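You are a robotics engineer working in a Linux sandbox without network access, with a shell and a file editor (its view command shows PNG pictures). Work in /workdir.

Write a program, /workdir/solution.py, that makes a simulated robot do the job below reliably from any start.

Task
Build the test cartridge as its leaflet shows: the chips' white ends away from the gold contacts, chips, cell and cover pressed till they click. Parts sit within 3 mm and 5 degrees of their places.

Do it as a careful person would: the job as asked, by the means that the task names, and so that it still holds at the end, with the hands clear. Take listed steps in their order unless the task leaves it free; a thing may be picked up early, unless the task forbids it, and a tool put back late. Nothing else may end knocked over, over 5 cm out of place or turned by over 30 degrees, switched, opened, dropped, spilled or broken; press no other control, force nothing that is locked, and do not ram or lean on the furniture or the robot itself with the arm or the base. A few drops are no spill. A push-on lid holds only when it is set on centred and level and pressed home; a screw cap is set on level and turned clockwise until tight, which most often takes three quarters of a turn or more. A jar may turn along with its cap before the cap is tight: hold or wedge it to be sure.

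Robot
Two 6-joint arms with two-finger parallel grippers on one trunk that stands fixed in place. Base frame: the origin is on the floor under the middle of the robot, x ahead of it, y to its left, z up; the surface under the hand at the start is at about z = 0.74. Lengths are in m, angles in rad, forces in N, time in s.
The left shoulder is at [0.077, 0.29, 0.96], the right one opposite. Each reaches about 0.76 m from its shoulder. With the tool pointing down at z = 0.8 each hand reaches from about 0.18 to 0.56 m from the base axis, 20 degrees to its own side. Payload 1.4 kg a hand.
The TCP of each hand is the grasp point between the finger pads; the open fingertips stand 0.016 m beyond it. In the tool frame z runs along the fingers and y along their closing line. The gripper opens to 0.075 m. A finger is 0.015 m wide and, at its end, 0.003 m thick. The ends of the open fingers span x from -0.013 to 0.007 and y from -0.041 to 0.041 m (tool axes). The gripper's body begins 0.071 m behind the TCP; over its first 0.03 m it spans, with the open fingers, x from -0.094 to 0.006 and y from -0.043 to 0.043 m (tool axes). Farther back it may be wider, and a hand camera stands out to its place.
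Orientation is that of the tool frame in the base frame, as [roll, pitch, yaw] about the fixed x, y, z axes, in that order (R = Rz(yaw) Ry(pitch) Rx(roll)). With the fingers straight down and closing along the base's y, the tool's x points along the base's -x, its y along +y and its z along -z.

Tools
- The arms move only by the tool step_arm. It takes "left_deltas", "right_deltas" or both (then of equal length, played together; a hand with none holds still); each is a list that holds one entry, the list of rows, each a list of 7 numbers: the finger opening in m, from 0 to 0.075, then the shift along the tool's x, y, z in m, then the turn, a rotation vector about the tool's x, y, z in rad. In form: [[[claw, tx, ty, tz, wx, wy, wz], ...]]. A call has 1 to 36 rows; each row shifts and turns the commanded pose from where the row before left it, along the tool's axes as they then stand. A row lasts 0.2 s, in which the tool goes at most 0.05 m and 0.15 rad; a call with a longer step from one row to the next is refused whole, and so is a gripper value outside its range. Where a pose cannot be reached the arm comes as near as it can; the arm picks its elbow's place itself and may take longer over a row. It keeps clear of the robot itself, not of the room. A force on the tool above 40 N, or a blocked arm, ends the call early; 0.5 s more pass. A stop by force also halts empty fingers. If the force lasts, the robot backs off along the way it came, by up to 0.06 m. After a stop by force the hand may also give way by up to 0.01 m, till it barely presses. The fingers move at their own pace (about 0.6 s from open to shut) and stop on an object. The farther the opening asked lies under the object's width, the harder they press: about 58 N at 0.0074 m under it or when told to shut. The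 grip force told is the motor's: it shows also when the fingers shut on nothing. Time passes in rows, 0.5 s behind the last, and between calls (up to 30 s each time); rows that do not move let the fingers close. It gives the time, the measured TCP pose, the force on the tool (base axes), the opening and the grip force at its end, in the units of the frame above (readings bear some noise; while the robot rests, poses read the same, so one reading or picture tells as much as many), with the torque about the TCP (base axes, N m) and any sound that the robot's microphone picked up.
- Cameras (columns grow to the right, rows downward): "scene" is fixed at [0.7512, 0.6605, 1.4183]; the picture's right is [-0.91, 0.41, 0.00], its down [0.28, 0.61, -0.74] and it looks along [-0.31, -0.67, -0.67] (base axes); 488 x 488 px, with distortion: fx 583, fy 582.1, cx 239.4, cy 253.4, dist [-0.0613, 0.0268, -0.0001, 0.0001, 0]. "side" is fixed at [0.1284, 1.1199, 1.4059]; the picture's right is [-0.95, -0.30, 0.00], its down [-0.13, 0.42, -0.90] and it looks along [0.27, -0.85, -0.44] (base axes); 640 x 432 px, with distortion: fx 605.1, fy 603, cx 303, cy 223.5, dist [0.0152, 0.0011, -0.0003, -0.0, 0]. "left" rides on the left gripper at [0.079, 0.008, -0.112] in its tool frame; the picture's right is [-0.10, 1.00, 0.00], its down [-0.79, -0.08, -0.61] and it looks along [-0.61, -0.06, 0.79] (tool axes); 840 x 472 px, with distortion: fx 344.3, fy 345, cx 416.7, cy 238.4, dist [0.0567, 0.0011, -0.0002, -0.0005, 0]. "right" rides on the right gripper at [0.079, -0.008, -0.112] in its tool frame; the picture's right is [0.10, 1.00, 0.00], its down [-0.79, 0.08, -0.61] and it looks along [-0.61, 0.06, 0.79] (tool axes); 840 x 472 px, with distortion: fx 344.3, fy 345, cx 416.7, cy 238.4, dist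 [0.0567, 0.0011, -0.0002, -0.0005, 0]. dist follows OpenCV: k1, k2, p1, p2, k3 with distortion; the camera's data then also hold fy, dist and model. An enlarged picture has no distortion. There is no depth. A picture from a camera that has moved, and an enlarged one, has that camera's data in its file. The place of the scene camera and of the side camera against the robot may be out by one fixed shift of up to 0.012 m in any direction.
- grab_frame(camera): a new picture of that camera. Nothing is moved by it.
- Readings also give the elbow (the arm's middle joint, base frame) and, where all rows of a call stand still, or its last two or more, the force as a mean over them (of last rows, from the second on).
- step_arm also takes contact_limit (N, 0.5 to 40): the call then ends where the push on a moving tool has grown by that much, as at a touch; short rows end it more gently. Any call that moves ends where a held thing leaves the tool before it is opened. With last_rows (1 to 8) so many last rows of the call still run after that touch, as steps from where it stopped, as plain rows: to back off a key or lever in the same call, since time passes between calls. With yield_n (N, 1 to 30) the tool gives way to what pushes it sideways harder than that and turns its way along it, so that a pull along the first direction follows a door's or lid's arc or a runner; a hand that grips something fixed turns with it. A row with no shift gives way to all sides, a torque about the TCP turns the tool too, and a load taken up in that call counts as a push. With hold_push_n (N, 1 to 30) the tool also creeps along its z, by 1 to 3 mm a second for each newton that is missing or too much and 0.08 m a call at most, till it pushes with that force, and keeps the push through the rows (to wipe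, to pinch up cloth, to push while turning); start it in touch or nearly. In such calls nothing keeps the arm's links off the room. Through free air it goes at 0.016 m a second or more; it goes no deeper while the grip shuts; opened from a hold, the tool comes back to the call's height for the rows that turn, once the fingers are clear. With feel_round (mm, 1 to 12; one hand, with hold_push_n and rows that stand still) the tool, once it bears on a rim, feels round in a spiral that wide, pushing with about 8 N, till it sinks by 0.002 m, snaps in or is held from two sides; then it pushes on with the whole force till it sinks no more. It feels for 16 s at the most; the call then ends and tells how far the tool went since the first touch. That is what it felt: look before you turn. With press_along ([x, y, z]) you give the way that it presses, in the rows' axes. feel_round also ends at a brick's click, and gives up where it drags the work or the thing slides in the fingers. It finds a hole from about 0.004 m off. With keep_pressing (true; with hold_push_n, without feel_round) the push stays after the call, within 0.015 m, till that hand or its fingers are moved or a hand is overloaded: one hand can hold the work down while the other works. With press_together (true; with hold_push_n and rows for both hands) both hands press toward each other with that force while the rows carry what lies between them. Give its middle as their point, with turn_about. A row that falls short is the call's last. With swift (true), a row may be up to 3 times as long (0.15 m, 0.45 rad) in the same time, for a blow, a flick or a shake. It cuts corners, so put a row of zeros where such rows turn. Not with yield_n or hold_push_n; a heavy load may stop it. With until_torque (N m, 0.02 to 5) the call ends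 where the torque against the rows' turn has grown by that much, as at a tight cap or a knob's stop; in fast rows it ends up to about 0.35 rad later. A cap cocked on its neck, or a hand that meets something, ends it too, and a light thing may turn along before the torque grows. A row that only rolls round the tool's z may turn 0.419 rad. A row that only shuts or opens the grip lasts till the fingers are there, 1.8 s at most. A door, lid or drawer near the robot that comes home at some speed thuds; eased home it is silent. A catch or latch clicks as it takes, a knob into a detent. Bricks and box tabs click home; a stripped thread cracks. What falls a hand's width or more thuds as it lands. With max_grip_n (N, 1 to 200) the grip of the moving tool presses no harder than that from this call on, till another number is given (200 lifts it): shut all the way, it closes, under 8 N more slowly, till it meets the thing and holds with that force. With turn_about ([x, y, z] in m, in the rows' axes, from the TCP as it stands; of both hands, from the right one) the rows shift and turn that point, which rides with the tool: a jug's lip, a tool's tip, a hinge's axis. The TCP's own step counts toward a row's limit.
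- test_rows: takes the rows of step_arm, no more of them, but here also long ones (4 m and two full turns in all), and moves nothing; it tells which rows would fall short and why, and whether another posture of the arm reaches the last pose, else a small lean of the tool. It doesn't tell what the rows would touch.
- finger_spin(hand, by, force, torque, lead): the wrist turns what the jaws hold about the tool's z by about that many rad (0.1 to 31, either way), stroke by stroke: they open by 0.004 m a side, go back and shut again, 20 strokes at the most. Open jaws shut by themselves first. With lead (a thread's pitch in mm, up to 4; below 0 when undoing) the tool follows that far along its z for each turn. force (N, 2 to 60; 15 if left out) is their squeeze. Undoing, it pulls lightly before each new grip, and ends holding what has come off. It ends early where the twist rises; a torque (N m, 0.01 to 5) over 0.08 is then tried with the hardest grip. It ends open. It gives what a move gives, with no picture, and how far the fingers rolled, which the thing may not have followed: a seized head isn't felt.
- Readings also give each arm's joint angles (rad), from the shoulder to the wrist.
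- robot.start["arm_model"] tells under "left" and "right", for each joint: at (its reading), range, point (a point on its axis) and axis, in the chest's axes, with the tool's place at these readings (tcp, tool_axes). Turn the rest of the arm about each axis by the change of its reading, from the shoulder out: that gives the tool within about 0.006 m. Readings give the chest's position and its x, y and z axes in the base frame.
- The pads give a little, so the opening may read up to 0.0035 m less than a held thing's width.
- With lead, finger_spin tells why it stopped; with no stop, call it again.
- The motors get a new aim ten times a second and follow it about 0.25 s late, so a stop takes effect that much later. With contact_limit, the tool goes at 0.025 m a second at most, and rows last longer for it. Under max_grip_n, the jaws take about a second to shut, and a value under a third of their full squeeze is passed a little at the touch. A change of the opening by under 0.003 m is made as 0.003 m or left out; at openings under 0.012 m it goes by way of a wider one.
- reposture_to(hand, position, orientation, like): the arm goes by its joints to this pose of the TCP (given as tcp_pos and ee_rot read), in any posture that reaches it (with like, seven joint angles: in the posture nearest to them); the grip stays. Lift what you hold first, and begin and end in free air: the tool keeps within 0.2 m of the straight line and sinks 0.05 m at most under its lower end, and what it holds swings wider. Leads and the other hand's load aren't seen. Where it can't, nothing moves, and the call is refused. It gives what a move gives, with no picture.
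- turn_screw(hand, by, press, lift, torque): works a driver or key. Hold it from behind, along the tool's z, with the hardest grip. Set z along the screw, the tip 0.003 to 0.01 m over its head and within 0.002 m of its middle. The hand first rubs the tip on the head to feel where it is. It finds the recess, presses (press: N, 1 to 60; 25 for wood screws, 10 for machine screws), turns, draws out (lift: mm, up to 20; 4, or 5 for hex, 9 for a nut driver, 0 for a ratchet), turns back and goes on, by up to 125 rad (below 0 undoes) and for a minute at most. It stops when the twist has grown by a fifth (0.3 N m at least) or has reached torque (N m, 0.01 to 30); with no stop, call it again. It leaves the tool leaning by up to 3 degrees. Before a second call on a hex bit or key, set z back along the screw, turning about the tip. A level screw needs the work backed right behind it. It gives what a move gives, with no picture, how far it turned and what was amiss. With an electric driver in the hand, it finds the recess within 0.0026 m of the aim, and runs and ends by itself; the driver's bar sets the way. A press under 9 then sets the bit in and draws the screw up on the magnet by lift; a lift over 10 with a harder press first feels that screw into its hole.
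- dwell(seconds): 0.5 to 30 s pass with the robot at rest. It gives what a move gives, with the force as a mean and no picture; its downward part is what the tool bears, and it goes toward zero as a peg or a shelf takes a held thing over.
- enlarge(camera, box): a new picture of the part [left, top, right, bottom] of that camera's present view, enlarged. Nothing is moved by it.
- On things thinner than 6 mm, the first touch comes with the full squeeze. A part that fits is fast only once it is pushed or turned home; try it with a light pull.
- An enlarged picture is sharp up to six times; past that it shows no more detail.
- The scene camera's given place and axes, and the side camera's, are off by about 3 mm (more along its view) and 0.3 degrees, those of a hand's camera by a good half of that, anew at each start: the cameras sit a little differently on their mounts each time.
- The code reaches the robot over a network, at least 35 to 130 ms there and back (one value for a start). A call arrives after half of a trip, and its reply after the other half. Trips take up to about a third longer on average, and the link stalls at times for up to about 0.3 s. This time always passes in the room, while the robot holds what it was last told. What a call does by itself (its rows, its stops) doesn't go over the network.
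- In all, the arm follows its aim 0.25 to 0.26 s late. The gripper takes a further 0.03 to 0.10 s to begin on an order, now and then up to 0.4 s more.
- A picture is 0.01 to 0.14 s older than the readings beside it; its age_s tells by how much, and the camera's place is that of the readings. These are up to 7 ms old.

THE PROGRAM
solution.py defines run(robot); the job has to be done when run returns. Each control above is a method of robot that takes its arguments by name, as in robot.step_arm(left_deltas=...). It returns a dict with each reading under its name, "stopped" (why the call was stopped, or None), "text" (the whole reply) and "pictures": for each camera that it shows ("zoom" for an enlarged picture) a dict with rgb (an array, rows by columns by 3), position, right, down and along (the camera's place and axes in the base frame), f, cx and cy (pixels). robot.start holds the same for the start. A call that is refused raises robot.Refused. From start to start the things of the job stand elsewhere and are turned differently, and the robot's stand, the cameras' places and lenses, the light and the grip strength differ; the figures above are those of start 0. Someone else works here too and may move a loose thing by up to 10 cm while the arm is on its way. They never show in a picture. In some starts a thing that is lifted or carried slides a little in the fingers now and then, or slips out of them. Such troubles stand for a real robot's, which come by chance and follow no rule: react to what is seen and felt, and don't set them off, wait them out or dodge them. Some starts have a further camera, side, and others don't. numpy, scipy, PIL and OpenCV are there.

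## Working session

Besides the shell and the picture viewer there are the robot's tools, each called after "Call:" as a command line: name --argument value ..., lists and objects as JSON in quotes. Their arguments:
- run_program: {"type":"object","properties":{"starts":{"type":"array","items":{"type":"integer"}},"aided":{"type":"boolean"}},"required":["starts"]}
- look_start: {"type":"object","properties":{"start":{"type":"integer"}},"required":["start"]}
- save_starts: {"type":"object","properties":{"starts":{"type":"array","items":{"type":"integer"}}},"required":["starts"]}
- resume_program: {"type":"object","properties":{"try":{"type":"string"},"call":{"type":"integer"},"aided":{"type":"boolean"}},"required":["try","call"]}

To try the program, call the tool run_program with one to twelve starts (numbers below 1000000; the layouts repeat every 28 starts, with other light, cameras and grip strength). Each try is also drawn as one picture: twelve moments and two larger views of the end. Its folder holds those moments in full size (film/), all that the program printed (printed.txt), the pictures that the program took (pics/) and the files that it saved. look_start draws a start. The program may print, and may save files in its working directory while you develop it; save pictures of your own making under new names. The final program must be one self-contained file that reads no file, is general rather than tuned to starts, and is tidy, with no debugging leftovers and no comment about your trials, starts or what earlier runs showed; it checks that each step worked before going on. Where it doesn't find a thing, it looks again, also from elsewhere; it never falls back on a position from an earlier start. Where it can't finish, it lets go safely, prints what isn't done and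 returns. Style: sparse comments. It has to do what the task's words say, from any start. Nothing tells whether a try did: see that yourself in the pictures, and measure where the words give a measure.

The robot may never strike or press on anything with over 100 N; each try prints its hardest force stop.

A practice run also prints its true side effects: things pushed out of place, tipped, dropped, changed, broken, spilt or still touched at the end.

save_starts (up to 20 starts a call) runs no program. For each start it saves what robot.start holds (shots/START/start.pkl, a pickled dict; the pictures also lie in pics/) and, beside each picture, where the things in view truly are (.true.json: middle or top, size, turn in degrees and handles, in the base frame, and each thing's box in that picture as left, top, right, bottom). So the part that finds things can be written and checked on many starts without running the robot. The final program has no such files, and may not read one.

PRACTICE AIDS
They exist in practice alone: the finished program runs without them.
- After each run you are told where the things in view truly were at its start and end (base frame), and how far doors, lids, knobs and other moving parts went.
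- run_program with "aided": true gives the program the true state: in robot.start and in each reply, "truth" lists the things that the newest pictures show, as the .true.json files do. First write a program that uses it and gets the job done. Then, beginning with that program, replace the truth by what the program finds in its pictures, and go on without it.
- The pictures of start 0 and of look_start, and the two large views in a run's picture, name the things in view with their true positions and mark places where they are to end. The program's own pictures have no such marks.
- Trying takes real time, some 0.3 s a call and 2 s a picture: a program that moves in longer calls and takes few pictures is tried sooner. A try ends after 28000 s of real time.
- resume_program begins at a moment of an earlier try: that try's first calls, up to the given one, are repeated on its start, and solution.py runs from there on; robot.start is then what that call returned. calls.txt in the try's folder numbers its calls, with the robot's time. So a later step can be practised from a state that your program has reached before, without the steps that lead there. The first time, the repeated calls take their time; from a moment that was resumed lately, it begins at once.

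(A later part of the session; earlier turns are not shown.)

```bash
cd /workdir && ls && cat src/a_geom.py && cat src/b_vision.py
```

```text
dev
mont.py
pics
runs
shots
show.py
solution.py
src
start0
view
"""Builds the test cartridge: board, three big chips, logic chip, coin cell, cover.

Lengths are in mm inside this file. Every thing has a small polygon model; fitting these
models to the edges in the pictures tells where the things and the hands truly are.
"""
import itertools

import cv2
import numpy as np
from scipy.spatial import ConvexHull
from scipy.spatial.transform import Rotation

DEG = np.pi / 180
HANDS = {"left": 1, "right": -1}


# ---------------------------------------------------------------- poses

def pose(R=None, p=(0, 0, 0)):
    T = np.eye(4)
    if R is not None:
        T[:3, :3] = R
    T[:3, 3] = p
    return T


def shift(x=0, y=0, z=0):
    return pose(p=(x, y, z))


def rot(v):
    return cv2.Rodrigues(np.asarray(v, float))[0]


def turn(x=0, y=0, z=0):
    return pose(rot(np.array([x, y, z]) * DEG))


def rotvec(T):
    return Rotation.from_matrix(T[:3, :3]).as_rotvec()


def inv(T):
    return pose(T[:3, :3].T, -T[:3, :3].T @ T[:3, 3])


def apply(T, P):
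    return np.asarray(P, float) @ T[:3, :3].T + T[:3, 3]


def nudged(T, d):
    """T shifted by d[:3] and turned about its own origin by d[3:] degrees, in outer axes."""
    return pose(rot(np.asarray(d[3:]) * DEG) @ T[:3, :3], T[:3, 3] + d[:3])


def gap(A, B):
    """The nudge that takes A to B."""
    return np.r_[B[:3, 3] - A[:3, 3], rotvec(B @ inv(A)) / DEG]


def norm(v):
    return float(np.linalg.norm(v))


def heading(T):
    return np.arctan2(T[1, 0] - T[0, 1], T[0, 0] + T[1, 1]) / DEG


def tilt(T):
    return np.arccos(np.clip(T[2, 2], -1, 1)) / DEG


def tool_pose(p, yaw=0, lean=0):
    """Fingers down, closing level; a positive lean points them away from the hand's camera."""
    return shift(*p) @ turn(z=yaw) @ turn(y=180 - lean)


def between(A, B, step, angle):
    d = gap(A, B)
    n = max(1, int(np.ceil(max(norm(d[:3]) / step, norm(d[3:]) / angle))))
    return [nudged(A, d * k / n) for k in range(1, n + 1)]


# ---------------------------------------------------------------- arm kinematics

JOINT_LOW = np.array([-2.583, -1.536, 0.035, -1.536, 0.035, -2.059])
JOINT_HIGH = np.array([3.019, 2.059, 3.054, 1.536, 3.107, 2.059])
JOINT_ZERO = np.array([0, 0, np.pi / 2, np.pi / 2, np.pi / 2, 0])


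def forward(hand, q):
    """The tool's pose, and a point and the axis of each joint."""
    s = HANDS[hand]
    points = np.array([[60, 0, 960], [80, 0, 960], [80, 0, 1224], [325, 0, 1284],
                       [325, 0, 1210], [325, 0, 1210]]) + [0, 300.0 * s, 0]
    axes = np.array([[0, 0, -s], [0, 1, 0], [0, 1, 0], [0, 1, 0], [s, 0, 0], [0, 0, s]], float)
    T, P, A = np.eye(4), [], []
    for p, a, angle in zip(points, axes, q - JOINT_ZERO):
        P.append(apply(T, p))
        A.append(T[:3, :3] @ a)
        R = rot(a * angle)
        T = T @ pose(R, p - R @ p)
    return T @ tool_pose((281, 300 * s, 1043.7)), np.array(P), np.array(A)


def joints_for(hand, T):
    """Joint angles for one tool pose or a stack of them; NaN where it is out of reach."""
    s = HANDS[hand]
    x, y, z = T[..., :3, 0], T[..., :3, 1], T[..., :3, 2]
    w = T[..., :3, 3] - 44 * x - 166.3 * z - [60, 300 * s, 960]
    swing = np.arctan2(w[..., 1], w[..., 0])
    across = np.stack([-np.sin(swing), np.cos(swing), 0 * swing], -1)
    pitch = np.arctan2(-z[..., 0] * np.cos(swing) - z[..., 1] * np.sin(swing), -z[..., 2])
    side = np.arcsin(np.clip((z * across).sum(-1), -1, 1))
    spin = np.arctan2(-(x * across).sum(-1), (y * across).sum(-1))
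    out = np.hypot(w[..., 0], w[..., 1]) - 20 + 74 * np.sin(pitch)
    up = w[..., 2] + 74 * np.cos(pitch)
    upper, fore = 264, np.hypot(245, 60)
    c = (out ** 2 + up ** 2 - upper ** 2 - fore ** 2) / (2 * upper * fore)
    bend = np.arccos(np.where(np.abs(c) < 1, c, np.nan))
    q2 = np.arctan2(out, up) - np.arctan2(fore * np.sin(bend), upper + fore * np.cos(bend))
    q3 = bend + np.arctan2(60, 245)
    q4 = (pitch - q2 - q3) % (2 * np.pi) - np.pi
    return np.stack([-s * swing, q2, q3, q4, np.pi / 2 + s * side, s * spin], -1)


def ease(hand, T):
    """How far (rad) the arm stays from its joint limits and from being stretched out."""
    q = joints_for(hand, T)
    room = np.minimum(q - JOINT_LOW, JOINT_HIGH - q).min(-1)
    return np.nan_to_num(np.minimum(room, 0.6 * (q[..., 2] - 0.5)), nan=-1)


# ---------------------------------------------------------------- polygon models

def ring(x, y, r, z, n=12, start=0):
    a = start * DEG + np.arange(n) * 2 * np.pi / n
    return np.c_[x + r * np.cos(a), y + r * np.sin(a), np.full(n, z)]


def rect(x0, x1, y0, y1, z):
    (x0, x1), (y0, y1) = sorted((x0, x1)), sorted((y0, y1))
    return np.array([[x0, y0, z], [x1, y0, z], [x1, y1, z], [x0, y1, z]], float)


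class Shape:
    """Coloured quads. A quad's weight tells how far its edges are trusted; 0 only hides."""

    def __init__(self):
        self.quads, self.colours, self.weights = [], [], []

    def face(self, P, colour, weight=1.0):
        for k in range(1, len(P) - 1, 2):
            self.quads.append(np.array([P[0], P[k], P[k + 1], P[min(k + 2, len(P) - 1)]], float))
            self.colours.append(colour)
            self.weights.append(weight)

    def walls(self, low, high, colour, weight=0.5):
        for k in range(len(low)):
            self.face([low[k - 1], low[k], high[k], high[k - 1]], colour, weight)

    def loft(self, low, high, colour, weight=0.5):
        self.walls(low, high, colour, weight)
        self.face(high, colour, weight)
        self.face(low[::-1], colour, weight)

    def box(self, x0, x1, y0, y1, z0, z1, colour, weight=0.5):
        self.loft(rect(x0, x1, y0, y1, z0), rect(x0, x1, y0, y1, z1), colour, weight)

    def patch(self, x0, x1, y0, y1, z, colour, weight=1.0):
        self.face(rect(x0, x1, y0, y1, z), colour, weight)

    def done(self):
        self.quads = np.array(self.quads)
        self.colours = np.array(self.colours, np.float32)
        self.weights = np.array(self.weights, float)
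        return self


# ---------------------------------------------------------------- pictures and model fitting

class Picture:
    """A picture without distortion, and its camera's pose T."""

    def __init__(self, rgb, fx, fy, cx, cy, T):
        self.rgb, self.fx, self.fy, self.cx, self.cy, self.T = rgb, fx, fy, cx, cy, T
        self.h, self.w = rgb.shape[:2]

    @classmethod
    def of(cls, p):
        fx, fy, rgb = p["f"], p.get("fy", p["f"]), np.ascontiguousarray(p["rgb"])
        if p.get("dist") is not None:
            K = np.array([[fx, 0, p["cx"]], [0, fy, p["cy"]], [0, 0, 1]])
            crop = 1 + max(0, p["dist"][0]) * 0.8 * (p["cx"] ** 2 + p["cy"] ** 2) / fx ** 2
            fx, fy = fx * crop, fy * crop
            maps = cv2.initUndistortRectifyMap(K, np.array(p["dist"], float), None,
                                               K * [crop, crop, 1], rgb.shape[1::-1], cv2.CV_32F)
            rgb = cv2.remap(rgb, *maps, cv2.INTER_CUBIC, borderMode=cv2.BORDER_REPLICATE)
        U, _, V = np.linalg.svd(np.array([p["right"], p["down"], p["along"]], float).T)
        return cls(rgb, fx, fy, p["cx"], p["cy"], pose(U @ V, np.array(p["position"]) * 1000))

    def pixels(self, C):
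        z = np.maximum(C[..., 2], 1e-3)
        return np.stack([self.cx + self.fx * C[..., 0] / z, self.cy + self.fy * C[..., 1] / z], -1)

    def project(self, P):
        return self.pixels(apply(inv(self.T), P))

    def shows(self, P, border=0):
        uv = self.project(P)
        return ((uv >= border) & (uv <= [self.w - 1 - border, self.h - 1 - border])).all(-1)

    def rays(self, uv):
        uv = np.asarray(uv, float)
        d = np.stack([(uv[..., 0] - self.cx) / self.fx, (uv[..., 1] - self.cy) / self.fy,
                      np.ones(uv.shape[:-1])], -1)
        return d @ self.T[:3, :3].T

    def on_level(self, uv, z):
        d = self.rays(uv)
        return self.T[:3, 3] + d * ((z - self.T[2, 3]) / np.minimum(d[..., 2], -1e-3))[..., None]

    def cut(self, low, high, scale=1.0):
        """The part between two pixel corners, made smaller by scale; None if there is none."""
        u0, v0 = np.clip(low, 0, [self.w, self.h]).astype(int)
        u1, v1 = np.clip(high, 0, [self.w, self.h]).astype(int)
        w, h = int((u1 - u0) * scale), int((v1 - v0) * scale)
        if min(w, h) < 12:
            return None
        su, sv = w / (u1 - u0), h / (v1 - v0)
        rgb = cv2.resize(self.rgb[v0:v1, u0:u1], (w, h), interpolation=cv2.INTER_AREA)
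        return Picture(rgb, self.fx * su, self.fy * sv, (self.cx - u0 + 0.5) * su - 0.5,
                       (self.cy - v0 + 0.5) * sv - 0.5, self.T)


def spread(counts):
    """For counts [2, 3]: owners [0, 0, 1, 1, 1] and ranks [0, 1, 0, 1, 2]."""
    owner = np.repeat(np.arange(len(counts)), counts)
    return owner, np.arange(len(owner)) - (np.cumsum(counts) - counts)[owner]


class Drawing:
    """What a picture's camera should see of bodies, each a (shape, pose)."""

    BACKDROP = (175, 170, 160)

    def __init__(self, pic, bodies):
        self.pic = pic
        view = inv(pic.T)
        Q = np.concatenate([apply(view @ T, s.quads) for s, T in bodies])
        body, index = spread(np.array([len(s.quads) for s, _ in bodies]))
        n = np.cross(Q[:, 2] - Q[:, 0], Q[:, 3] - Q[:, 1])
        n /= np.linalg.norm(n, axis=1, keepdims=True) + 1e-12
        far = (n * Q[:, 0]).sum(1)
        uv = pic.pixels(Q)
        behind = (Q[..., 2] < 5).any(1)
        inside = ((uv.max(1) > 0) & (uv.min(1) < [pic.w, pic.h])).all(1)
        keep = (far < -1e-6) & (Q[..., 2] > 5).any(1) & (inside | behind)
        self.Q, self.body, self.index = Q[keep], body[keep], index[keep]
        self.weight = np.concatenate([s.weights for s, _ in bodies])[keep]
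        light = 0.66 + 0.34 * np.clip(n[keep] @ pic.T[2, :3], -0.3, 1)
        colours = np.concatenate([s.colours for s, _ in bodies])[keep] * light[:, None]
        self.colours = np.vstack([colours, self.BACKDROP]).astype(np.float32)
        top = np.where(behind, 0, np.ceil(uv[..., 1].min(1)))[keep]
        bottom = np.where(behind, pic.h, np.floor(uv[..., 1].max(1)))[keep]
        self.ids = self.fill(n[keep] / far[keep, None], top, bottom)
        self.rgb = self.colours[self.ids]

    def fill(self, planes, top, bottom):
        pic = self.pic
        top = np.clip(top, 0, pic.h).astype(int)
        bottom = np.clip(bottom, -1, pic.h - 1).astype(int)
        quad, v = spread(np.maximum(bottom - top + 1, 0))
        v = v + top[quad]
        y = (v - pic.cy) / pic.fy
        sides = np.cross(self.Q, np.roll(self.Q, -1, 1))[quad]
        a, b = sides[..., 0], sides[..., 1] * y[:, None] + sides[..., 2]
        x = -b / np.where(np.abs(a) < 1e-12, 1e-12, a) * pic.fx + pic.cx
        real = np.abs(sides).sum(-1) > 1e-9
        left = np.ceil(np.where(real & (a <= -1e-12), x, 0).max(1).clip(0, pic.w)).astype(int)
        right = np.where(real & (a > -1e-12), x, pic.w).min(1).clip(-1, pic.w - 1)
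        row, u = spread(np.maximum(np.floor(right).astype(int) - left + 1, 0))
        plane = planes[quad]
        start = plane[:, 0] * (left - pic.cx) / pic.fx + plane[:, 1] * y + plane[:, 2]
        near = start[row] + (plane[:, 0] / pic.fx)[row] * u
        at = (v * pic.w + left)[row] + u
        nearest = np.zeros(pic.h * pic.w)
        np.maximum.at(nearest, at, near)
        won = near >= nearest[at]
        ids = np.full(pic.h * pic.w, -1)
        ids[at[won]] = quad[row[won]]
        return ids.reshape(pic.h, pic.w)

    def owners(self):
        return np.append(self.body, -1)[self.ids]

    def outline(self, count, step):
        """Points along the visible edges of the first count bodies."""
        pic = self.pic
        quads = np.flatnonzero((self.body < count) & (self.weight > 0.01))
        quad, corner = np.repeat(quads, 4), np.tile(np.arange(4), len(quads))
        A, B = self.Q[quad, corner], self.Q[quad, (corner + 1) % 4]
        t0, t1 = np.zeros(len(A)), np.ones(len(A))
        for wall in ([pic.fx, 0, pic.cx - 4], [-pic.fx, 0, pic.w - 5 - pic.cx],
                     [0, pic.fy, pic.cy - 4], [0, -pic.fy, pic.h - 5 - pic.cy]):
            a, b = A @ wall, B @ wall
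            t = a / np.where(np.abs(a - b) < 1e-9, 1e-9, a - b)
            t0 = np.where(a < 0, np.where(b < 0, 2, np.maximum(t0, t)), t0)
            t1 = np.where(b < 0, np.minimum(t1, t), t1)
        A, B = A + (B - A) * t0[:, None], A + (B - A) * t1[:, None]
        along = pic.pixels(B) - pic.pixels(A)
        length = np.where(t1 > t0, np.linalg.norm(along, axis=1), 0)
        counts = np.where(length > 2.5, np.ceil(np.minimum(length / step, 60)), 0).astype(int)
        edge, k = spread(counts)
        s = (k + 0.5) / counts[edge]
        s = s * A[edge, 2] / (s * A[edge, 2] + (1 - s) * B[edge, 2])
        C = A[edge] + (B - A)[edge] * s[:, None]
        normal = along[edge][:, ::-1] * [-1, 1] / length[edge, None]
        uv = pic.pixels(C)
        inner, outer = (self.ids[tuple(np.rint(uv + d * normal).astype(int).T[::-1])]
                        for d in (-0.9, 0.9))
        contrast = np.abs(self.colours[inner] - self.colours[outer]).max(1)
        ok = (inner == quad[edge]) & (contrast > 12)
        edge = edge[ok]
        return dict(C=C[ok], uv=uv[ok], normal=normal[ok], quad=quad[edge], corner=corner[edge],
                    t=t0[edge] + (t1 - t0)[edge] * s[ok],
                    weight=self.weight[quad[edge]] * np.minimum(1, 0.3 + length[edge] / step))


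def profiles(image, uv, normal, reach):
    """The change of colour across edges, from -reach to reach pixels off them."""
    at = (uv[:, None] + normal[:, None] * np.arange(-reach - 1, reach + 2)[:, None]).astype("f4")
    line = cv2.remap(image, at[..., 0], at[..., 1], cv2.INTER_LINEAR,
                     borderMode=cv2.BORDER_REPLICATE)
    return line[:, 2:] - line[:, :-2]


def match_edges(pic, moving, others, reach, step=9):
    """For points on the moving bodies' edges: how like the picture is at each offset."""
    drawing = Drawing(pic, moving + others)
    e = drawing.outline(len(moving), step)
    hiding = np.append(drawing.weight == 0, False)[drawing.ids]
    hiding = cv2.dilate(hiding.astype(np.uint8), np.ones((9, 9)))
    ok = hiding[tuple(np.rint(e["uv"]).astype(int).T[::-1])] == 0
    e = {k: v[ok] for k, v in e.items()}
    if ok.sum() < 4:
        return None
    window = np.exp(-0.5 * (np.arange(-4, 5) / 2.2) ** 2).astype("f4")
    model = profiles(cv2.GaussianBlur(drawing.rgb, (0, 0), 1.1), e["uv"], e["normal"], 4)
    seen = profiles(cv2.GaussianBlur(pic.rgb.astype("f4"), (0, 0), 0.8), e["uv"], e["normal"],
                    reach + 4)
    slide = np.lib.stride_tricks.sliding_window_view
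    strength = np.einsum("nkc,k->n", model ** 2, window)[:, None] + 1e-3
    common = np.einsum("ndck,nkc->nd", slide(seen, 9, 1), model * window[:, None])
    energy = slide((seen ** 2).sum(2), 9, 1) @ window
    e["like"] = common / np.sqrt(strength * (energy + 0.03 * strength + 150))
    e["common"] = common
    e["body"], e["index"] = drawing.body[e["quad"]], drawing.index[e["quad"]]
    e["P"] = apply(pic.T, e["C"])
    (x, y, z), (nu, nv) = e["C"].T, e["normal"].T * [[pic.fx], [pic.fy]]
    e["pull"] = np.c_[nu / z, nv / z, -(nu * x + nv * y) / z ** 2] @ pic.T[:3, :3].T
    return e


def best_offsets(like, guess, width):
    """The best match near each guessed offset, between pixels, and how good it is."""
    reach = like.shape[1] // 2
    near = np.exp(-0.5 * ((np.arange(-reach, reach + 1) - guess[:, None]) / width) ** 2)
    peak = np.zeros(like.shape, bool)
    peak[:, 1:-1] = (like[:, 1:-1] >= like[:, :-2]) & (like[:, 1:-1] > like[:, 2:])
    merit = np.where(peak, np.maximum(like, 0) ** 2 * near, 0)
    rows, k = np.arange(len(like)), merit.argmax(1).clip(1, 2 * reach - 1)
    a, b, c = like[rows, k - 1], like[rows, k], like[rows, k + 1]
    offset = k - reach + (0.5 * (a - c) / np.minimum(a - 2 * b + c, -1e-6)).clip(-0.6, 0.6)
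    return offset, np.where(merit[rows, k] > 1e-4, b, 0)


class Fit:
    """A pose T found in pictures. score: the share of its edges that are there."""

    def __init__(self, T, score=0.0, points=0, cov=None):
        self.T, self.score, self.points = T, score, points
        self.cov = np.eye(6) * 1e4 if cov is None else cov

    def sure(self, score=0.5, points=25):
        return self.score >= score and self.points >= points


def variance(xy, z, lean, yaw):
    return np.diag(np.array([xy, xy, z, lean, lean, yaw], float) ** 2)


def fit_pose(pics, parts, T, cov, others, radii, prior=None):
    """Moves rigidly joined parts, each (shape, pose in T), till their edges lie on the pictures'.

    cov is the spread of the pose about prior (T if left out), radii the search width per round.
    """
    prior = T if prior is None else prior
    stiffness, rng = np.linalg.inv(cov), np.random.default_rng(0)
    reach, fit = 12, Fit(T)
    for radius in radii:
        moving = [(s, T @ at) for s, at in parts]
        corners = np.concatenate([apply(at, s.quads.reshape(-1, 3)) for s, at in moving])
        found = []
        for pic in pics:
            C = apply(inv(pic.T), corners)
            size = pic.fx / max(60, norm(T[:3, 3] - pic.T[:3, 3]))
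            scale = min(1, (reach - 1) / (radius * size))
            uv, border = pic.pixels(C), (reach + 6) / scale
            if C[:, 2].min() < 5:
                uv = np.array([[0, 0], [pic.w, pic.h]])
            part = pic.cut(uv.min(0) - border, uv.max(0) + border, scale)
            e = part and match_edges(part, moving, others, reach)
            if e:
                found.append(e)
        if not found:
            return Fit(T)
        P, pull, like, weight = (np.concatenate([e[k] for e in found])
                                 for k in ("P", "pull", "like", "weight"))
        J = np.c_[pull, np.cross(P - T[:3, 3], pull) * DEG]
        to_prior = gap(T, prior)
        d = coarse_step(J, like, weight, stiffness, to_prior, radius, rng)
        for width in (2.0, 1.5, 1.0, 1.0):
            offset, good = best_offsets(like, J @ d, width * 1.5)
            w = weight * (good.clip(0.4, 1) - 0.4) / 0.6 / (1 + ((offset - J @ d) / width) ** 2) ** 2
            trust = 3 * min(1, 150 / max(w.sum(), 1))
            H = trust * (J.T * w) @ J + stiffness
            d = np.linalg.solve(H, trust * (J.T * w) @ offset + stiffness @ to_prior)
        T = nudged(T, d)
        hit = (good.clip(0.4, 0.8) - 0.4) / 0.4 * np.exp(-0.5 * ((offset - J @ d) / 1.5) ** 2)
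        fit = Fit(T, (hit * weight).sum() / weight.sum(), int((hit > 0.5).sum()), np.linalg.inv(H))
    return fit


def coarse_step(J, like, weight, stiffness, to_prior, radius, rng):
    """Searches at random for the nudge that puts most edges on a match."""
    pick = rng.permutation(len(J))[:400]
    J, like, weight = J[pick], np.maximum(like[pick], 0) ** 2, weight[pick] / weight[pick].sum()
    reach, rows = like.shape[1] // 2, np.arange(len(J))
    widest = min(reach, 1.5 * radius * np.median(np.linalg.norm(J[:, :3], axis=1)))
    cov = np.linalg.inv(stiffness + (J.T * weight) @ J / (0.35 * widest) ** 2)
    root = np.linalg.cholesky(cov)
    seeds = np.zeros((1, 6))
    for size, blur in ((1, 1.6), (0.45, 1.1), (0.2, 0.7), (0.1, 0.5)):
        table = np.pad(cv2.GaussianBlur(like, (9, 1), blur), ((0, 0), (1, 1)))
        tries = seeds[rng.integers(len(seeds), size=500)] + size * rng.normal(size=(500, 6)) @ root.T
        tries = np.vstack([seeds, tries])
        k = np.rint(tries @ J.T).clip(-reach - 1, reach + 1).astype(int) + reach + 1
        off = tries - to_prior
        merit = table[rows, k] @ weight - 0.002 * ((off @ stiffness) * off).sum(1)
        seeds = tries[np.argsort(-merit)[:12]]
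    return seeds[0]
```

```bash
cd /workdir && cat dev/pshapes.py && cat dev/base.py && cat solution.py && ls dev runs
```

```text
import sys,os,pickle,json
for f in ('a_geom','b_vision'): exec(open(f'/workdir/src/{f}.py').read())
np.set_printoptions(precision=2,suppress=True,linewidth=170)
BLACK,WHITE,GREY,TIN=(28,22,20),(240,235,225),(150,145,140),(190,185,170)
MAT,WOOD,PINK,GREEN,GOLD=(85,130,165),(215,160,85),(225,120,130),(25,135,55),(235,180,50)
TABLE=(200,195,185)
P0=dict(
 kit_h=11,mat_t=.8,mat_in=1,foam_l=19.3,foam_w=11.3,foam_h=12,foam_y=125,foam_p=55,foam_x=-45,slot_y=7.62,slot_w=.8,slot_l=18,
 lfoam_l=14.3,lfoam_w=7.5,lab_x0=-98,lab_x1=-86,lab_y=50,jig_xo=36.7,jig_xi=29.5,jig_xe=15.6,jig_yo=69.7,jig_yi=62.5,jig_ye=48.3,jig_h=3,stand_r=9,stand_h=10,rail_y=30,rail_w=5,rail_l=20,
 sh_t=3,sh_l=62,sh_w=29,rim_xo=26.6,rim_xi=25.5,rim_yo=59.6,rim_yi=58.5,rim_h=8,rim_ch=.6,rim_cz=5.5,post_h=8,post_r=4,p1x=3,p1y=31,p2x=3,p2y=-12,p3x=9,p3y=-45,peg_x=-19.5,peg_y=52.5,peg_r=2,peg_r2=1.1,peg_z=11,peg_h=13,base_r=4,
 pcb_t=1.6,hole_r=2.5,so_x=4,so_y=45,so_p=23.5,so_l=19.2,so_w=10.5,so_h=6,ss_x=4,ss_y=-21.5,ss_l=14.1,ss_w=6.7,mouth=1.4,throat=.65,cham=1,mouth_l=1.1,sq_y=2.05,sq_w=.5,sq_l=.6,
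 ho_x=6,ho_y=-42.5,ho_r=13.8,ho_h=3.6,dot_r=4,dot_h=.1,tab_i=12.4,tab_o=14.4,tab_w=3,tab_h=8,tab_c=1,tab_z=6,con_x=-18.3,con_p=3.05,con_w=1.05,
 ch_l=18.3,ch_w=6.95,ch_z0=5.2,ch_z1=9.6,lb_z=.3,lb_w=6.6,wh0=11.8,wh1=17.8,co0=-17.7,co1=10.6,pin_t=.3,pin_w=.3,sho_w=.75,sho_z0=3.8,sho_z1=7.2,sho_o=.35,
 lo_l=13.2,lo_w=3.15,lwh0=6.5,lwh1=12.6,llb_w=2.8,
 ce_r=12.2,ce_h=5,ce_b=.5,pl_l=4.5,pl_w=.8,pl_z=.1,
 cv_l=62,cv_w=29,cv_h=19.5,cv_lip=12,cv_open=50,cl_x0=-20,cl_x1=22,cl_xm=-9,cl_y=47,cl_z=.1,
)
def kit_shape(p):
    s=Shape()
    s.patch(-900,900,-1500,1500,-p.kit_h,TABLE,.001)
    s.box(-100,100,-280,280,-p.kit_h,-p.mat_t,(190,145,75),.3)
    i=p.mat_in
    s.box(-100+i,100-i,-280+i,280-i,-p.mat_t,0,MAT,1)
    s.patch(p.lab_x0,p.lab_x1,-p.lab_y,p.lab_y,.1,WHITE)
    for k in range(3):
        x,y=p.foam_x,p.foam_y+k*p.foam_p
        s.box(x-p.foam_l,x+p.foam_l,y-p.foam_w,y+p.foam_w,0,p.foam_h,PINK,.7)
        for d in (-1,1): s.patch(x-p.slot_l,x+p.slot_l,y+d*p.slot_y-p.slot_w,y+d*p.slot_y+p.slot_w,p.foam_h+.02,(50,10,12))
    s.box(-45-p.lfoam_l,-45+p.lfoam_l,-125-p.lfoam_w,-125+p.lfoam_w,0,p.foam_h,PINK,.7)
    s.loft(ring(-45,-195,p.stand_r,0,16),ring(-45,-195,p.stand_r,p.stand_h,16),PINK)
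    for a,b in itertools.product((-1,1),repeat=2):
        s.box(-15+a*p.jig_xi,-15+a*p.jig_xo,b*p.jig_ye,b*p.jig_yi,0,p.jig_h,WOOD,.7)
        s.box(-15+a*p.jig_xe,-15+a*p.jig_xo,b*p.jig_yi,b*p.jig_yo,0,p.jig_h,WOOD,.7)
    for b in (-1,1): s.box(48-p.rail_l,48+p.rail_l,185+b*p.rail_y-p.rail_w,185+b*p.rail_y+p.rail_w,0,12,WOOD,.1)
    return s.done()
def shell_shape(p):
    s=Shape()
    s.box(-p.sh_w,p.sh_w,-p.sh_l,p.sh_l,0,p.sh_t,GREY)
    o=lambda d,z:rect(-p.rim_xo-d,p.rim_xo+d,-p.rim_yo-d,p.rim_yo+d,z)
    inner=lambda z:rect(-p.rim_xi,p.rim_xi,-p.rim_yi,p.rim_yi,z)
    s.walls(o(p.rim_ch,p.sh_t),o(p.rim_ch,p.rim_cz),GREY,.3);s.walls(o(p.rim_ch,p.rim_cz),o(0,p.rim_h),GREY,.3);s.walls(o(0,p.rim_h),inner(p.rim_h),GREY);s.walls(inner(p.rim_h),inner(p.sh_t),GREY,.3)
    for x,y in ((p.p1x,p.p1y),(p.p2x,p.p2y),(p.p3x,p.p3y)):
        s.loft(ring(x,y,p.post_r,p.sh_t),ring(x,y,p.post_r,p.post_h),GREY)
    for y in (-p.peg_y,p.peg_y):
        x=p.peg_x
        s.loft(ring(x,y,p.base_r,p.sh_t),ring(x,y,p.base_r,p.post_h),GREY)
        s.walls(ring(x,y,p.peg_r,p.post_h),ring(x,y,p.peg_r,p.peg_z),GREY)
        s.loft(ring(x,y,p.peg_r,p.peg_z),ring(x,y,p.peg_r2,p.peg_h),GREY)
    return s.done()
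def board_shape(p):
    s=Shape();t=p.pcb_t;C=(105,100,100)
    s.box(-25,25,-58,58,0,t,GREEN,.7)
    for y in (-p.peg_y,p.peg_y): s.face(ring(p.peg_x,y,p.hole_r,t+.02,16),(20,45,60),.5)
    for k in range(-14,15): s.patch(-24.9,p.con_x,k*p.con_p-p.con_w,k*p.con_p+p.con_w,t+.03,GOLD,.3)
    for x,y,l,w,row,n in [(p.so_x,p.so_y-k*p.so_p,p.so_l,p.so_w,7.62,14) for k in range(3)]+[(p.ss_x,p.ss_y,p.ss_l,p.ss_w,3.81,10)]:
        h=p.so_h;m=l-p.mouth_l
        s.walls(rect(x-l,x+l,y-w,y+w,t),rect(x-l,x+l,y-w,y+w,h),C)
        s.patch(x-m,x+m,y-row+p.mouth,y+row-p.mouth,h,C,.5)
        for d in (-1,1):
            s.patch(x+d*m,x+d*l,y-w,y+w,h,C,.5)
            s.patch(x-m,x+m,y+d*(row+p.mouth),y+d*w,h,C,.5)
            c=y+d*row;e=m-p.mouth+p.throat
            neck=lambda z:rect(x-e,x+e,c-p.throat,c+p.throat,z)
            s.walls(rect(x-m,x+m,c-p.mouth,c+p.mouth,h),neck(h-p.cham),(85,80,80),.3)
            s.walls(neck(h-p.cham),neck(t),BLACK,.5);s.face(neck(t+.05),BLACK)
            for k in range(n):
                u=x+(k-(n-1)/2)*2.54;v=c+d*p.sq_y
                s.patch(u-p.sq_l,u+p.sq_l,v-p.sq_w,v+p.sq_w,h+.03,(215,205,190))
    CR=(225,215,195)
    s.loft(ring(p.ho_x,p.ho_y,p.ho_r,t,20),ring(p.ho_x,p.ho_y,p.ho_r,p.ho_h,20),CR)
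    s.face(ring(p.ho_x,p.ho_y,p.dot_r,p.ho_h+p.dot_h,20),GOLD)
    for a in (45,135,225,315):
        T=shift(p.ho_x,p.ho_y)@turn(z=a)
        r=lambda i,z:apply(T,rect(i,p.tab_o,-p.tab_w,p.tab_w,z))
        s.walls(r(p.tab_i,t),r(p.tab_i,p.tab_z),CR,.3);s.loft(r(p.tab_i,p.tab_z),r(p.tab_i+p.tab_c,p.tab_h),CR,.3)
    return s.done()
def chip_shape(p,colour):
    s=Shape()
    l,w,row,n=(p.ch_l,p.ch_w,7.62,14) if colour else (p.lo_l,p.lo_w,3.81,10)
    s.box(-l,l,-w,w,p.ch_z0,p.ch_z1,BLACK,.8)
    z=p.ch_z1+p.lb_z
    if colour:
        s.patch(p.wh0,p.wh1,-p.lb_w,p.lb_w,z,WHITE);s.patch(p.co0,p.co1,-p.lb_w,p.lb_w,z,colour)
    else: s.patch(p.lwh0,p.lwh1,-p.llb_w,p.llb_w,z,WHITE)
    for k,d in itertools.product(range(n),(-1,1)):
        x=(k-(n-1)/2)*2.54
        s.box(x-p.sho_w,x+p.sho_w,d*(row-.6),d*(row+p.sho_o),p.sho_z0,p.sho_z1,TIN,.4)
        s.box(x-p.pin_w,x+p.pin_w,d*(row-p.pin_t),d*(row+p.pin_t),0,p.sho_z0,TIN,.15)
    return s.done()
def cell_shape(p):
    s=Shape();S=(205,200,190)
    s.walls(ring(0,0,p.ce_r,p.ce_b,32),ring(0,0,p.ce_r,p.ce_h-p.ce_b,32),(90,115,135),.05)
    s.walls(ring(0,0,p.ce_r,p.ce_h-p.ce_b,32),ring(0,0,p.ce_r-p.ce_b,p.ce_h,32),S,1);s.face(ring(0,0,p.ce_r-p.ce_b,p.ce_h,32),S,.02)
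    z=p.ce_h+p.pl_z
    s.patch(-p.pl_l,p.pl_l,-p.pl_w,p.pl_w,z,(55,48,45));s.patch(-p.pl_w,p.pl_w,-p.pl_l,p.pl_l,z+.01,(55,48,45))
    return s.done()
def cover_shape(p):
    s=Shape();w,l,h=p.cv_w,p.cv_l,p.cv_h
    s.box(-w,w,-l,l,p.cv_lip,h,GREY,.7)
    s.box(w-2,w,-l,l,0,p.cv_lip,GREY,.3)
    for d in (-1,1):
        s.box(-w,w-2,d*l,d*(l-2),0,p.cv_lip,GREY,.3);s.box(-w,2-w,d*(l-2),d*p.cv_open,0,p.cv_lip,GREY,.3)
    s.patch(p.cl_x0,p.cl_xm,-p.cl_y,p.cl_y,h+p.cl_z,BLACK)
    for k,c in enumerate([(20,30,200),(220,25,20),(220,25,200),(25,200,35),(25,205,205),(230,220,25),WHITE]):
        s.patch(p.cl_xm,p.cl_x1,p.cl_y*(2*k/7-1),p.cl_y*(2*(k+1)/7-1),h+p.cl_z,c)
    return s.done()
from types import SimpleNamespace as NS
MAKE=dict(kit=kit_shape,shell=shell_shape,board=board_shape,red=lambda p:chip_shape(p,(215,30,15)),yellow=lambda p:chip_shape(p,(235,190,25)),blue=lambda p:chip_shape(p,(20,80,200)),logic=lambda p:chip_shape(p,None),cell=cell_shape,cover=cover_shape)
def make(P): p=NS(**P);return {k:f(p) for k,f in MAKE.items()}
def finger_shape(d):
    s=Shape()
    r=lambda x0,t,z:rect(x0,7,0,d*t,z)
    s.loft(r(-45,9,-22),r(-6,2.5,16),BLACK,0)
    s.loft(r(-94,32,-66),r(-45,9,-22),BLACK,0)
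    return s.done()
FING={d:finger_shape(d) for d in (-1,1)}
_s=Shape();_s.box(-94,8,-70,70,-101,-62,BLACK,0);PALM=_s.done()
def hand_bodies(T,w): return [(FING[d],T@shift(y=d*w/2)) for d in (-1,1)]+[(PALM,T)]
def overlay(pic,bodies,count=None,scale=1):
    d=Drawing(pic,bodies);e=d.outline(count or len(bodies),4)
    im=cv2.resize(pic.rgb[:,:,::-1],None,fx=scale,fy=scale).copy()
    for u,v in np.rint((e['uv']+.5)*scale-.5).astype(int): im[v,u]=(255,0,255)
    return im,np.clip(d.rgb[:,:,::-1],0,255).astype('u1')
import numpy as np, cv2, pickle
from scipy.spatial.transform import Rotation as Rot
np.set_printoptions(precision=4,suppress=True,linewidth=160)
def pose(R=None,p=(0,0,0)):
    T=np.eye(4)
    if R is not None: T[:3,:3]=R
    T[:3,3]=p
    return T
def rv(v): return cv2.Rodrigues(np.asarray(v,float))[0]
def log(R): return Rot.from_matrix(R[:3,:3]).as_rotvec()
def Rx(a): return rv([a,0,0])
def Ry(a): return rv([0,a,0])
def Rz(a): return rv([0,0,a])
def inv(T): return pose(T[:3,:3].T,-T[:3,:3].T@T[:3,3])
def app(T,P): return np.asarray(P)@T[:3,:3].T+T[:3,3]
D=np.pi/180
DOWN=np.diag([-1.,1,-1])
def tool(p,yaw=0,lean=0,roll=0):
    "lean>0: fingers point away from the camera side (outward when yaw=0)"
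    return pose(Rz(yaw*D)@DOWN@Ry(-lean*D)@Rx(roll*D),p)
SGN={'left':1,'right':-1}
LO=np.array([-2.583,-1.536,0.035,-1.536,0.035,-2.059]);HI=np.array([3.019,2.059,3.054,1.536,3.107,2.059])
Q0=np.array([0,0,np.pi/2,np.pi/2,np.pi/2,0])
def fk(h,q,links=False):
    s=SGN[h]
    pts=np.array([[.06,.3*s,.96],[.08,.3*s,.96],[.08,.3*s,1.224],[.325,.3*s,1.284],[.325,.3*s,1.21],[.325,.3*s,1.21]])
    ax=np.array([[0,0,-s],[0,1,0],[0,1,0],[0,1,0],[s,0,0],[0,0,s]],float)
    T=np.eye(4);P=[];A=[]
    for p,a,d in zip(pts,ax,np.asarray(q)-Q0):
        P.append(app(T,p));A.append(T[:3,:3]@a)
        R=rv(a*d);T=T@pose(R,p-R@p)
    T=T@pose(DOWN,[.281,.3*s,1.0437])
    return (T,np.array(P),np.array(A)) if links else T
def ik(h,T):
    s=SGN[h];R=T[:3,:3]
    W=T[:3,3]-.044*R[:,0]-.1663*R[:,2]-[.06,.3*s,.96]
    a=np.arctan2(W[1],W[0]);L=Rz(-a)@R
    pitch=np.arctan2(-L[0,2],-L[2,2])
    side=np.arcsin(np.clip(L[1,2],-1,1))
    M=Rx(-side)@Ry(-pitch)@L@DOWN
    spin=np.arctan2(M[1,0],M[0,0])
    r=np.hypot(W[0],W[1])-.02+.074*np.sin(pitch);z=W[2]+.074*np.cos(pitch)
    l1,l2=.264,np.hypot(.245,.06);d=np.hypot(r,z)
    c=(d*d-l1*l1-l2*l2)/(2*l1*l2)
    if abs(c)>1: return None
    e=np.arccos(c)
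    q2=np.arctan2(r,z)-np.arctan2(l2*np.sin(e),l1+l2*np.cos(e))
    q3=e+np.arctan2(.06,.245)
    q4=pitch-q2-q3+np.pi
    return np.array([-s*a,q2,q3,q4,np.pi/2+s*side,s*spin])
def margin(q): return -1 if q is None else min((q-LO).min(),(HI-q).min())
class Cam:
    def __init__(s,p):
        s.rgb=p['rgb'];s.f=p['f'];s.fy=p.get('fy',p['f']);s.cx=p['cx'];s.cy=p['cy'];s.dist=p.get('dist')
        R=np.array([p['right'],p['down'],p['along']]).T
        U,_,V=np.linalg.svd(R);s.T=pose(U@V,p['position'])
class Bot:
    def __init__(s,robot):
        s.robot=robot;s.r=robot.start;s.log=[]
        s.cmd={h:s.read(h) for h in SGN};s.claw={h:.075 for h in SGN}
    def read(s,h): return pose(Rot.from_euler('xyz',s.r[h+'_ee_rot']).as_matrix(),s.r[h+'_tcp_pos'])
    def q(s,h): return np.delete(s.r[h+'_joint angles'],2)
    def rows(s,h,poses,claw=None,**kw):
        if claw is not None: s.claw[h]=claw
        rows=[];c=s.cmd[h]
        for T in poses:
            d=inv(c)@T;rows.append([s.claw[h],*map(float,d[:3,3]),*map(float,log(d))]);c=T
        for i in range(0,len(rows),36):
            s.r=s.robot.step_arm(**{h+'_deltas':[rows[i:i+36]]},**kw)
            if s.r['stopped']: print('stopped',s.r['stopped'])
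        s.cmd[h]=c
        s.log.append(dict(kind='move',h=h,cmd=c,read=s.read(h),q=s.q(h),r={k:v for k,v in s.r.items() if k!='pictures'}))
    def line(s,A,B,v=.03,w=.1):
        r=log(A[:3,:3].T@B[:3,:3]);d=B[:3,3]-A[:3,3]
        n=max(1,int(np.ceil(max(np.linalg.norm(d)/v,np.linalg.norm(r)/w))))
        return [pose(A[:3,:3]@rv(r*k/n),A[:3,3]+d*k/n) for k in range(1,n+1)]
    def move(s,h,T,claw=None,v=.03,w=.1,still=1,**kw):
        s.rows(h,s.line(s.cmd[h],T,v,w)+[T]*still,claw,**kw)
        e=inv(T)@s.read(h)
        print(h,'t',s.r['time_s'],'cmd',T[:3,3],'err mm',((s.read(h)-T)[:3,3]*1e3).round(1),'deg',(log(e)/D).round(2),'dq',None if ik(h,T) is None else ((s.q(h)-ik(h,T))*1e3).round(0),'F',s.r[h+'_wrist_force'],'w',s.r[h+'_gripper_width'])
    def pic(s,cam,box=None,tag=''):
        r=s.robot.grab_frame(camera=cam) if box is None else s.robot.enlarge(camera=cam,box=[float(b) for b in box])
        p=list(r['pictures'].values())[0]
        s.log.append(dict(kind='pic',cam=cam,box=box,tag=tag,p=p,read={h:s.read(h) for h in SGN},q={h:s.q(h) for h in SGN},w={h:s.r[h+'_gripper_width'] for h in SGN}))
        return Cam(p)
    def save(s): pickle.dump(s.log,open('log.pkl','wb'))
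if __name__=='__main__':
    g=np.random.default_rng(0)
    for h in SGN:
        for i in range(3):
            q=g.uniform([-1,0,.5,-1,.5,-2],[1,1,2,1.5,2.5,2]);print(q-ik(h,fk(h,q)))
    print(fk('left',[0.538, 0.267, 1.583, 1.29, 1.566, 0.534]),fk('right',[0.494, 0.194, 1.674, 1.271, 1.567, 0.492]))
    print(tool([0,0,0],0,20))
    for T in [tool([.3,.0,.95],-90,80),tool([.51,.02,.8],0,25),tool([.51,.02,.8],-90,25),tool([.573,.205,.8],-90,25),tool([.573,.205,.8],0,25)]: print(ik('left',T))
import sys,os; sys.path.insert(0,'/workdir/dev')
from base import *
def boxat(c,P,w):
    p=app(inv(c.T),P);u=c.cx+c.f*p[0]/p[2];v=c.cy+c.fy*p[1]/p[2]
    h=w*c.rgb.shape[0]/c.rgb.shape[1]
    u=np.clip(u,w/2,c.rgb.shape[1]-w/2);v=np.clip(v,h/2,c.rgb.shape[0]-h/2)
    return [u-w/2,v-h/2,u+w/2,v+h/2]
def run(robot):
    b=Bot(robot)
    for h in SGN: b.pic(h,[280,140,560,297],tag='fing')
    b.move('right',tool([.28,-.42,.96]))
    def look(h,T,*targets):
        if margin(ik(h,T))<0.02: print('skip',T[:3,3]);return
        b.move(h,T);c=b.pic(h,tag='wide')
        for n,P,w in targets: b.pic(h,boxat(c,P,w),tag=n)
    pcb=('pcb',[.573,.205,.767],340);hold=('holder',[.575,.175,.767],150);sh=('shell',[.51,.02,.755],360);peg=('peg',[.491,.072,.758],140);red=('red',[.508,.334,.745],150);mem=('back',[.401,.173,.745],150);fo=('foam',[.48,.195,.76],340)
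    look('left',tool([.585,.205,.815],0,25),pcb,hold,fo)
    look('left',tool([.56,.17,.815],-50,30),pcb,hold)
    look('left',tool([.57,.23,.815],40,30),pcb,hold)
    look('left',tool([.52,.34,.80],0,25),red)
    look('left',tool([.53,.36,.80],46,25),red)
    look('left',tool([.52,.30,.80],-44,35),red)
    look('left',tool([.49,.37,.80],100,0),red)
    look('left',tool([.42,.18,.80],10,25),mem,fo)
    look('left',tool([.40,.14,.80],-80,35),mem)
    look('left',tool([.42,.21,.81],60,5),mem,fo)
    look('left',tool([.53,.04,.81],0,25),sh,peg)
    look('left',tool([.51,.0,.81],-90,35),sh,peg)
    look('left',tool([.53,.0,.81],-45,35),sh,peg)
    b.move('left',tool([.45,.1,.9]))
    b.move('left',tool([.28,.42,.96]))
    cov=('cover',[.591,-.155,.765],380);lo=('logic',[.48,-.105,.762],140);ce=('cell',[.48,-.175,.762],140)
    b.move('right',tool([.45,-.2,.9]))
    look('right',tool([.50,-.13,.81],0,25),lo,ce)
    look('right',tool([.48,-.10,.81],90,30),lo,ce)
    look('right',tool([.50,-.10,.81],45,30),lo,ce)
    look('right',tool([.59,-.15,.82],0,25),cov)
    look('right',tool([.58,-.13,.82],50,30),cov)
    look('right',tool([.52,.02,.81],45,30),sh)
    look('right',tool([.51,.04,.81],90,30),sh)
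    b.move('right',tool([.45,-.2,.9]))
    b.move('right',tool([.28,-.42,.96]))
    for cam in ['scene','side']:
        c=b.pic(cam,tag='wide')
        for n,P,w in [('kit',[.525,.02,.75],300),pcb,sh,cov,fo,lo]: b.pic(cam,boxat(c,P,300 if n=='kit' else 110),tag=n)
    b.save()
dev:
__pycache__
base.py
calib0.py
calib1.py
calib2.py
mont.py
ortho.py
pshapes.py
views.pkl
views1.pkl
views2.pkl

runs:
003_start0
004_start4
005_start0
006_start0
007_start0
```

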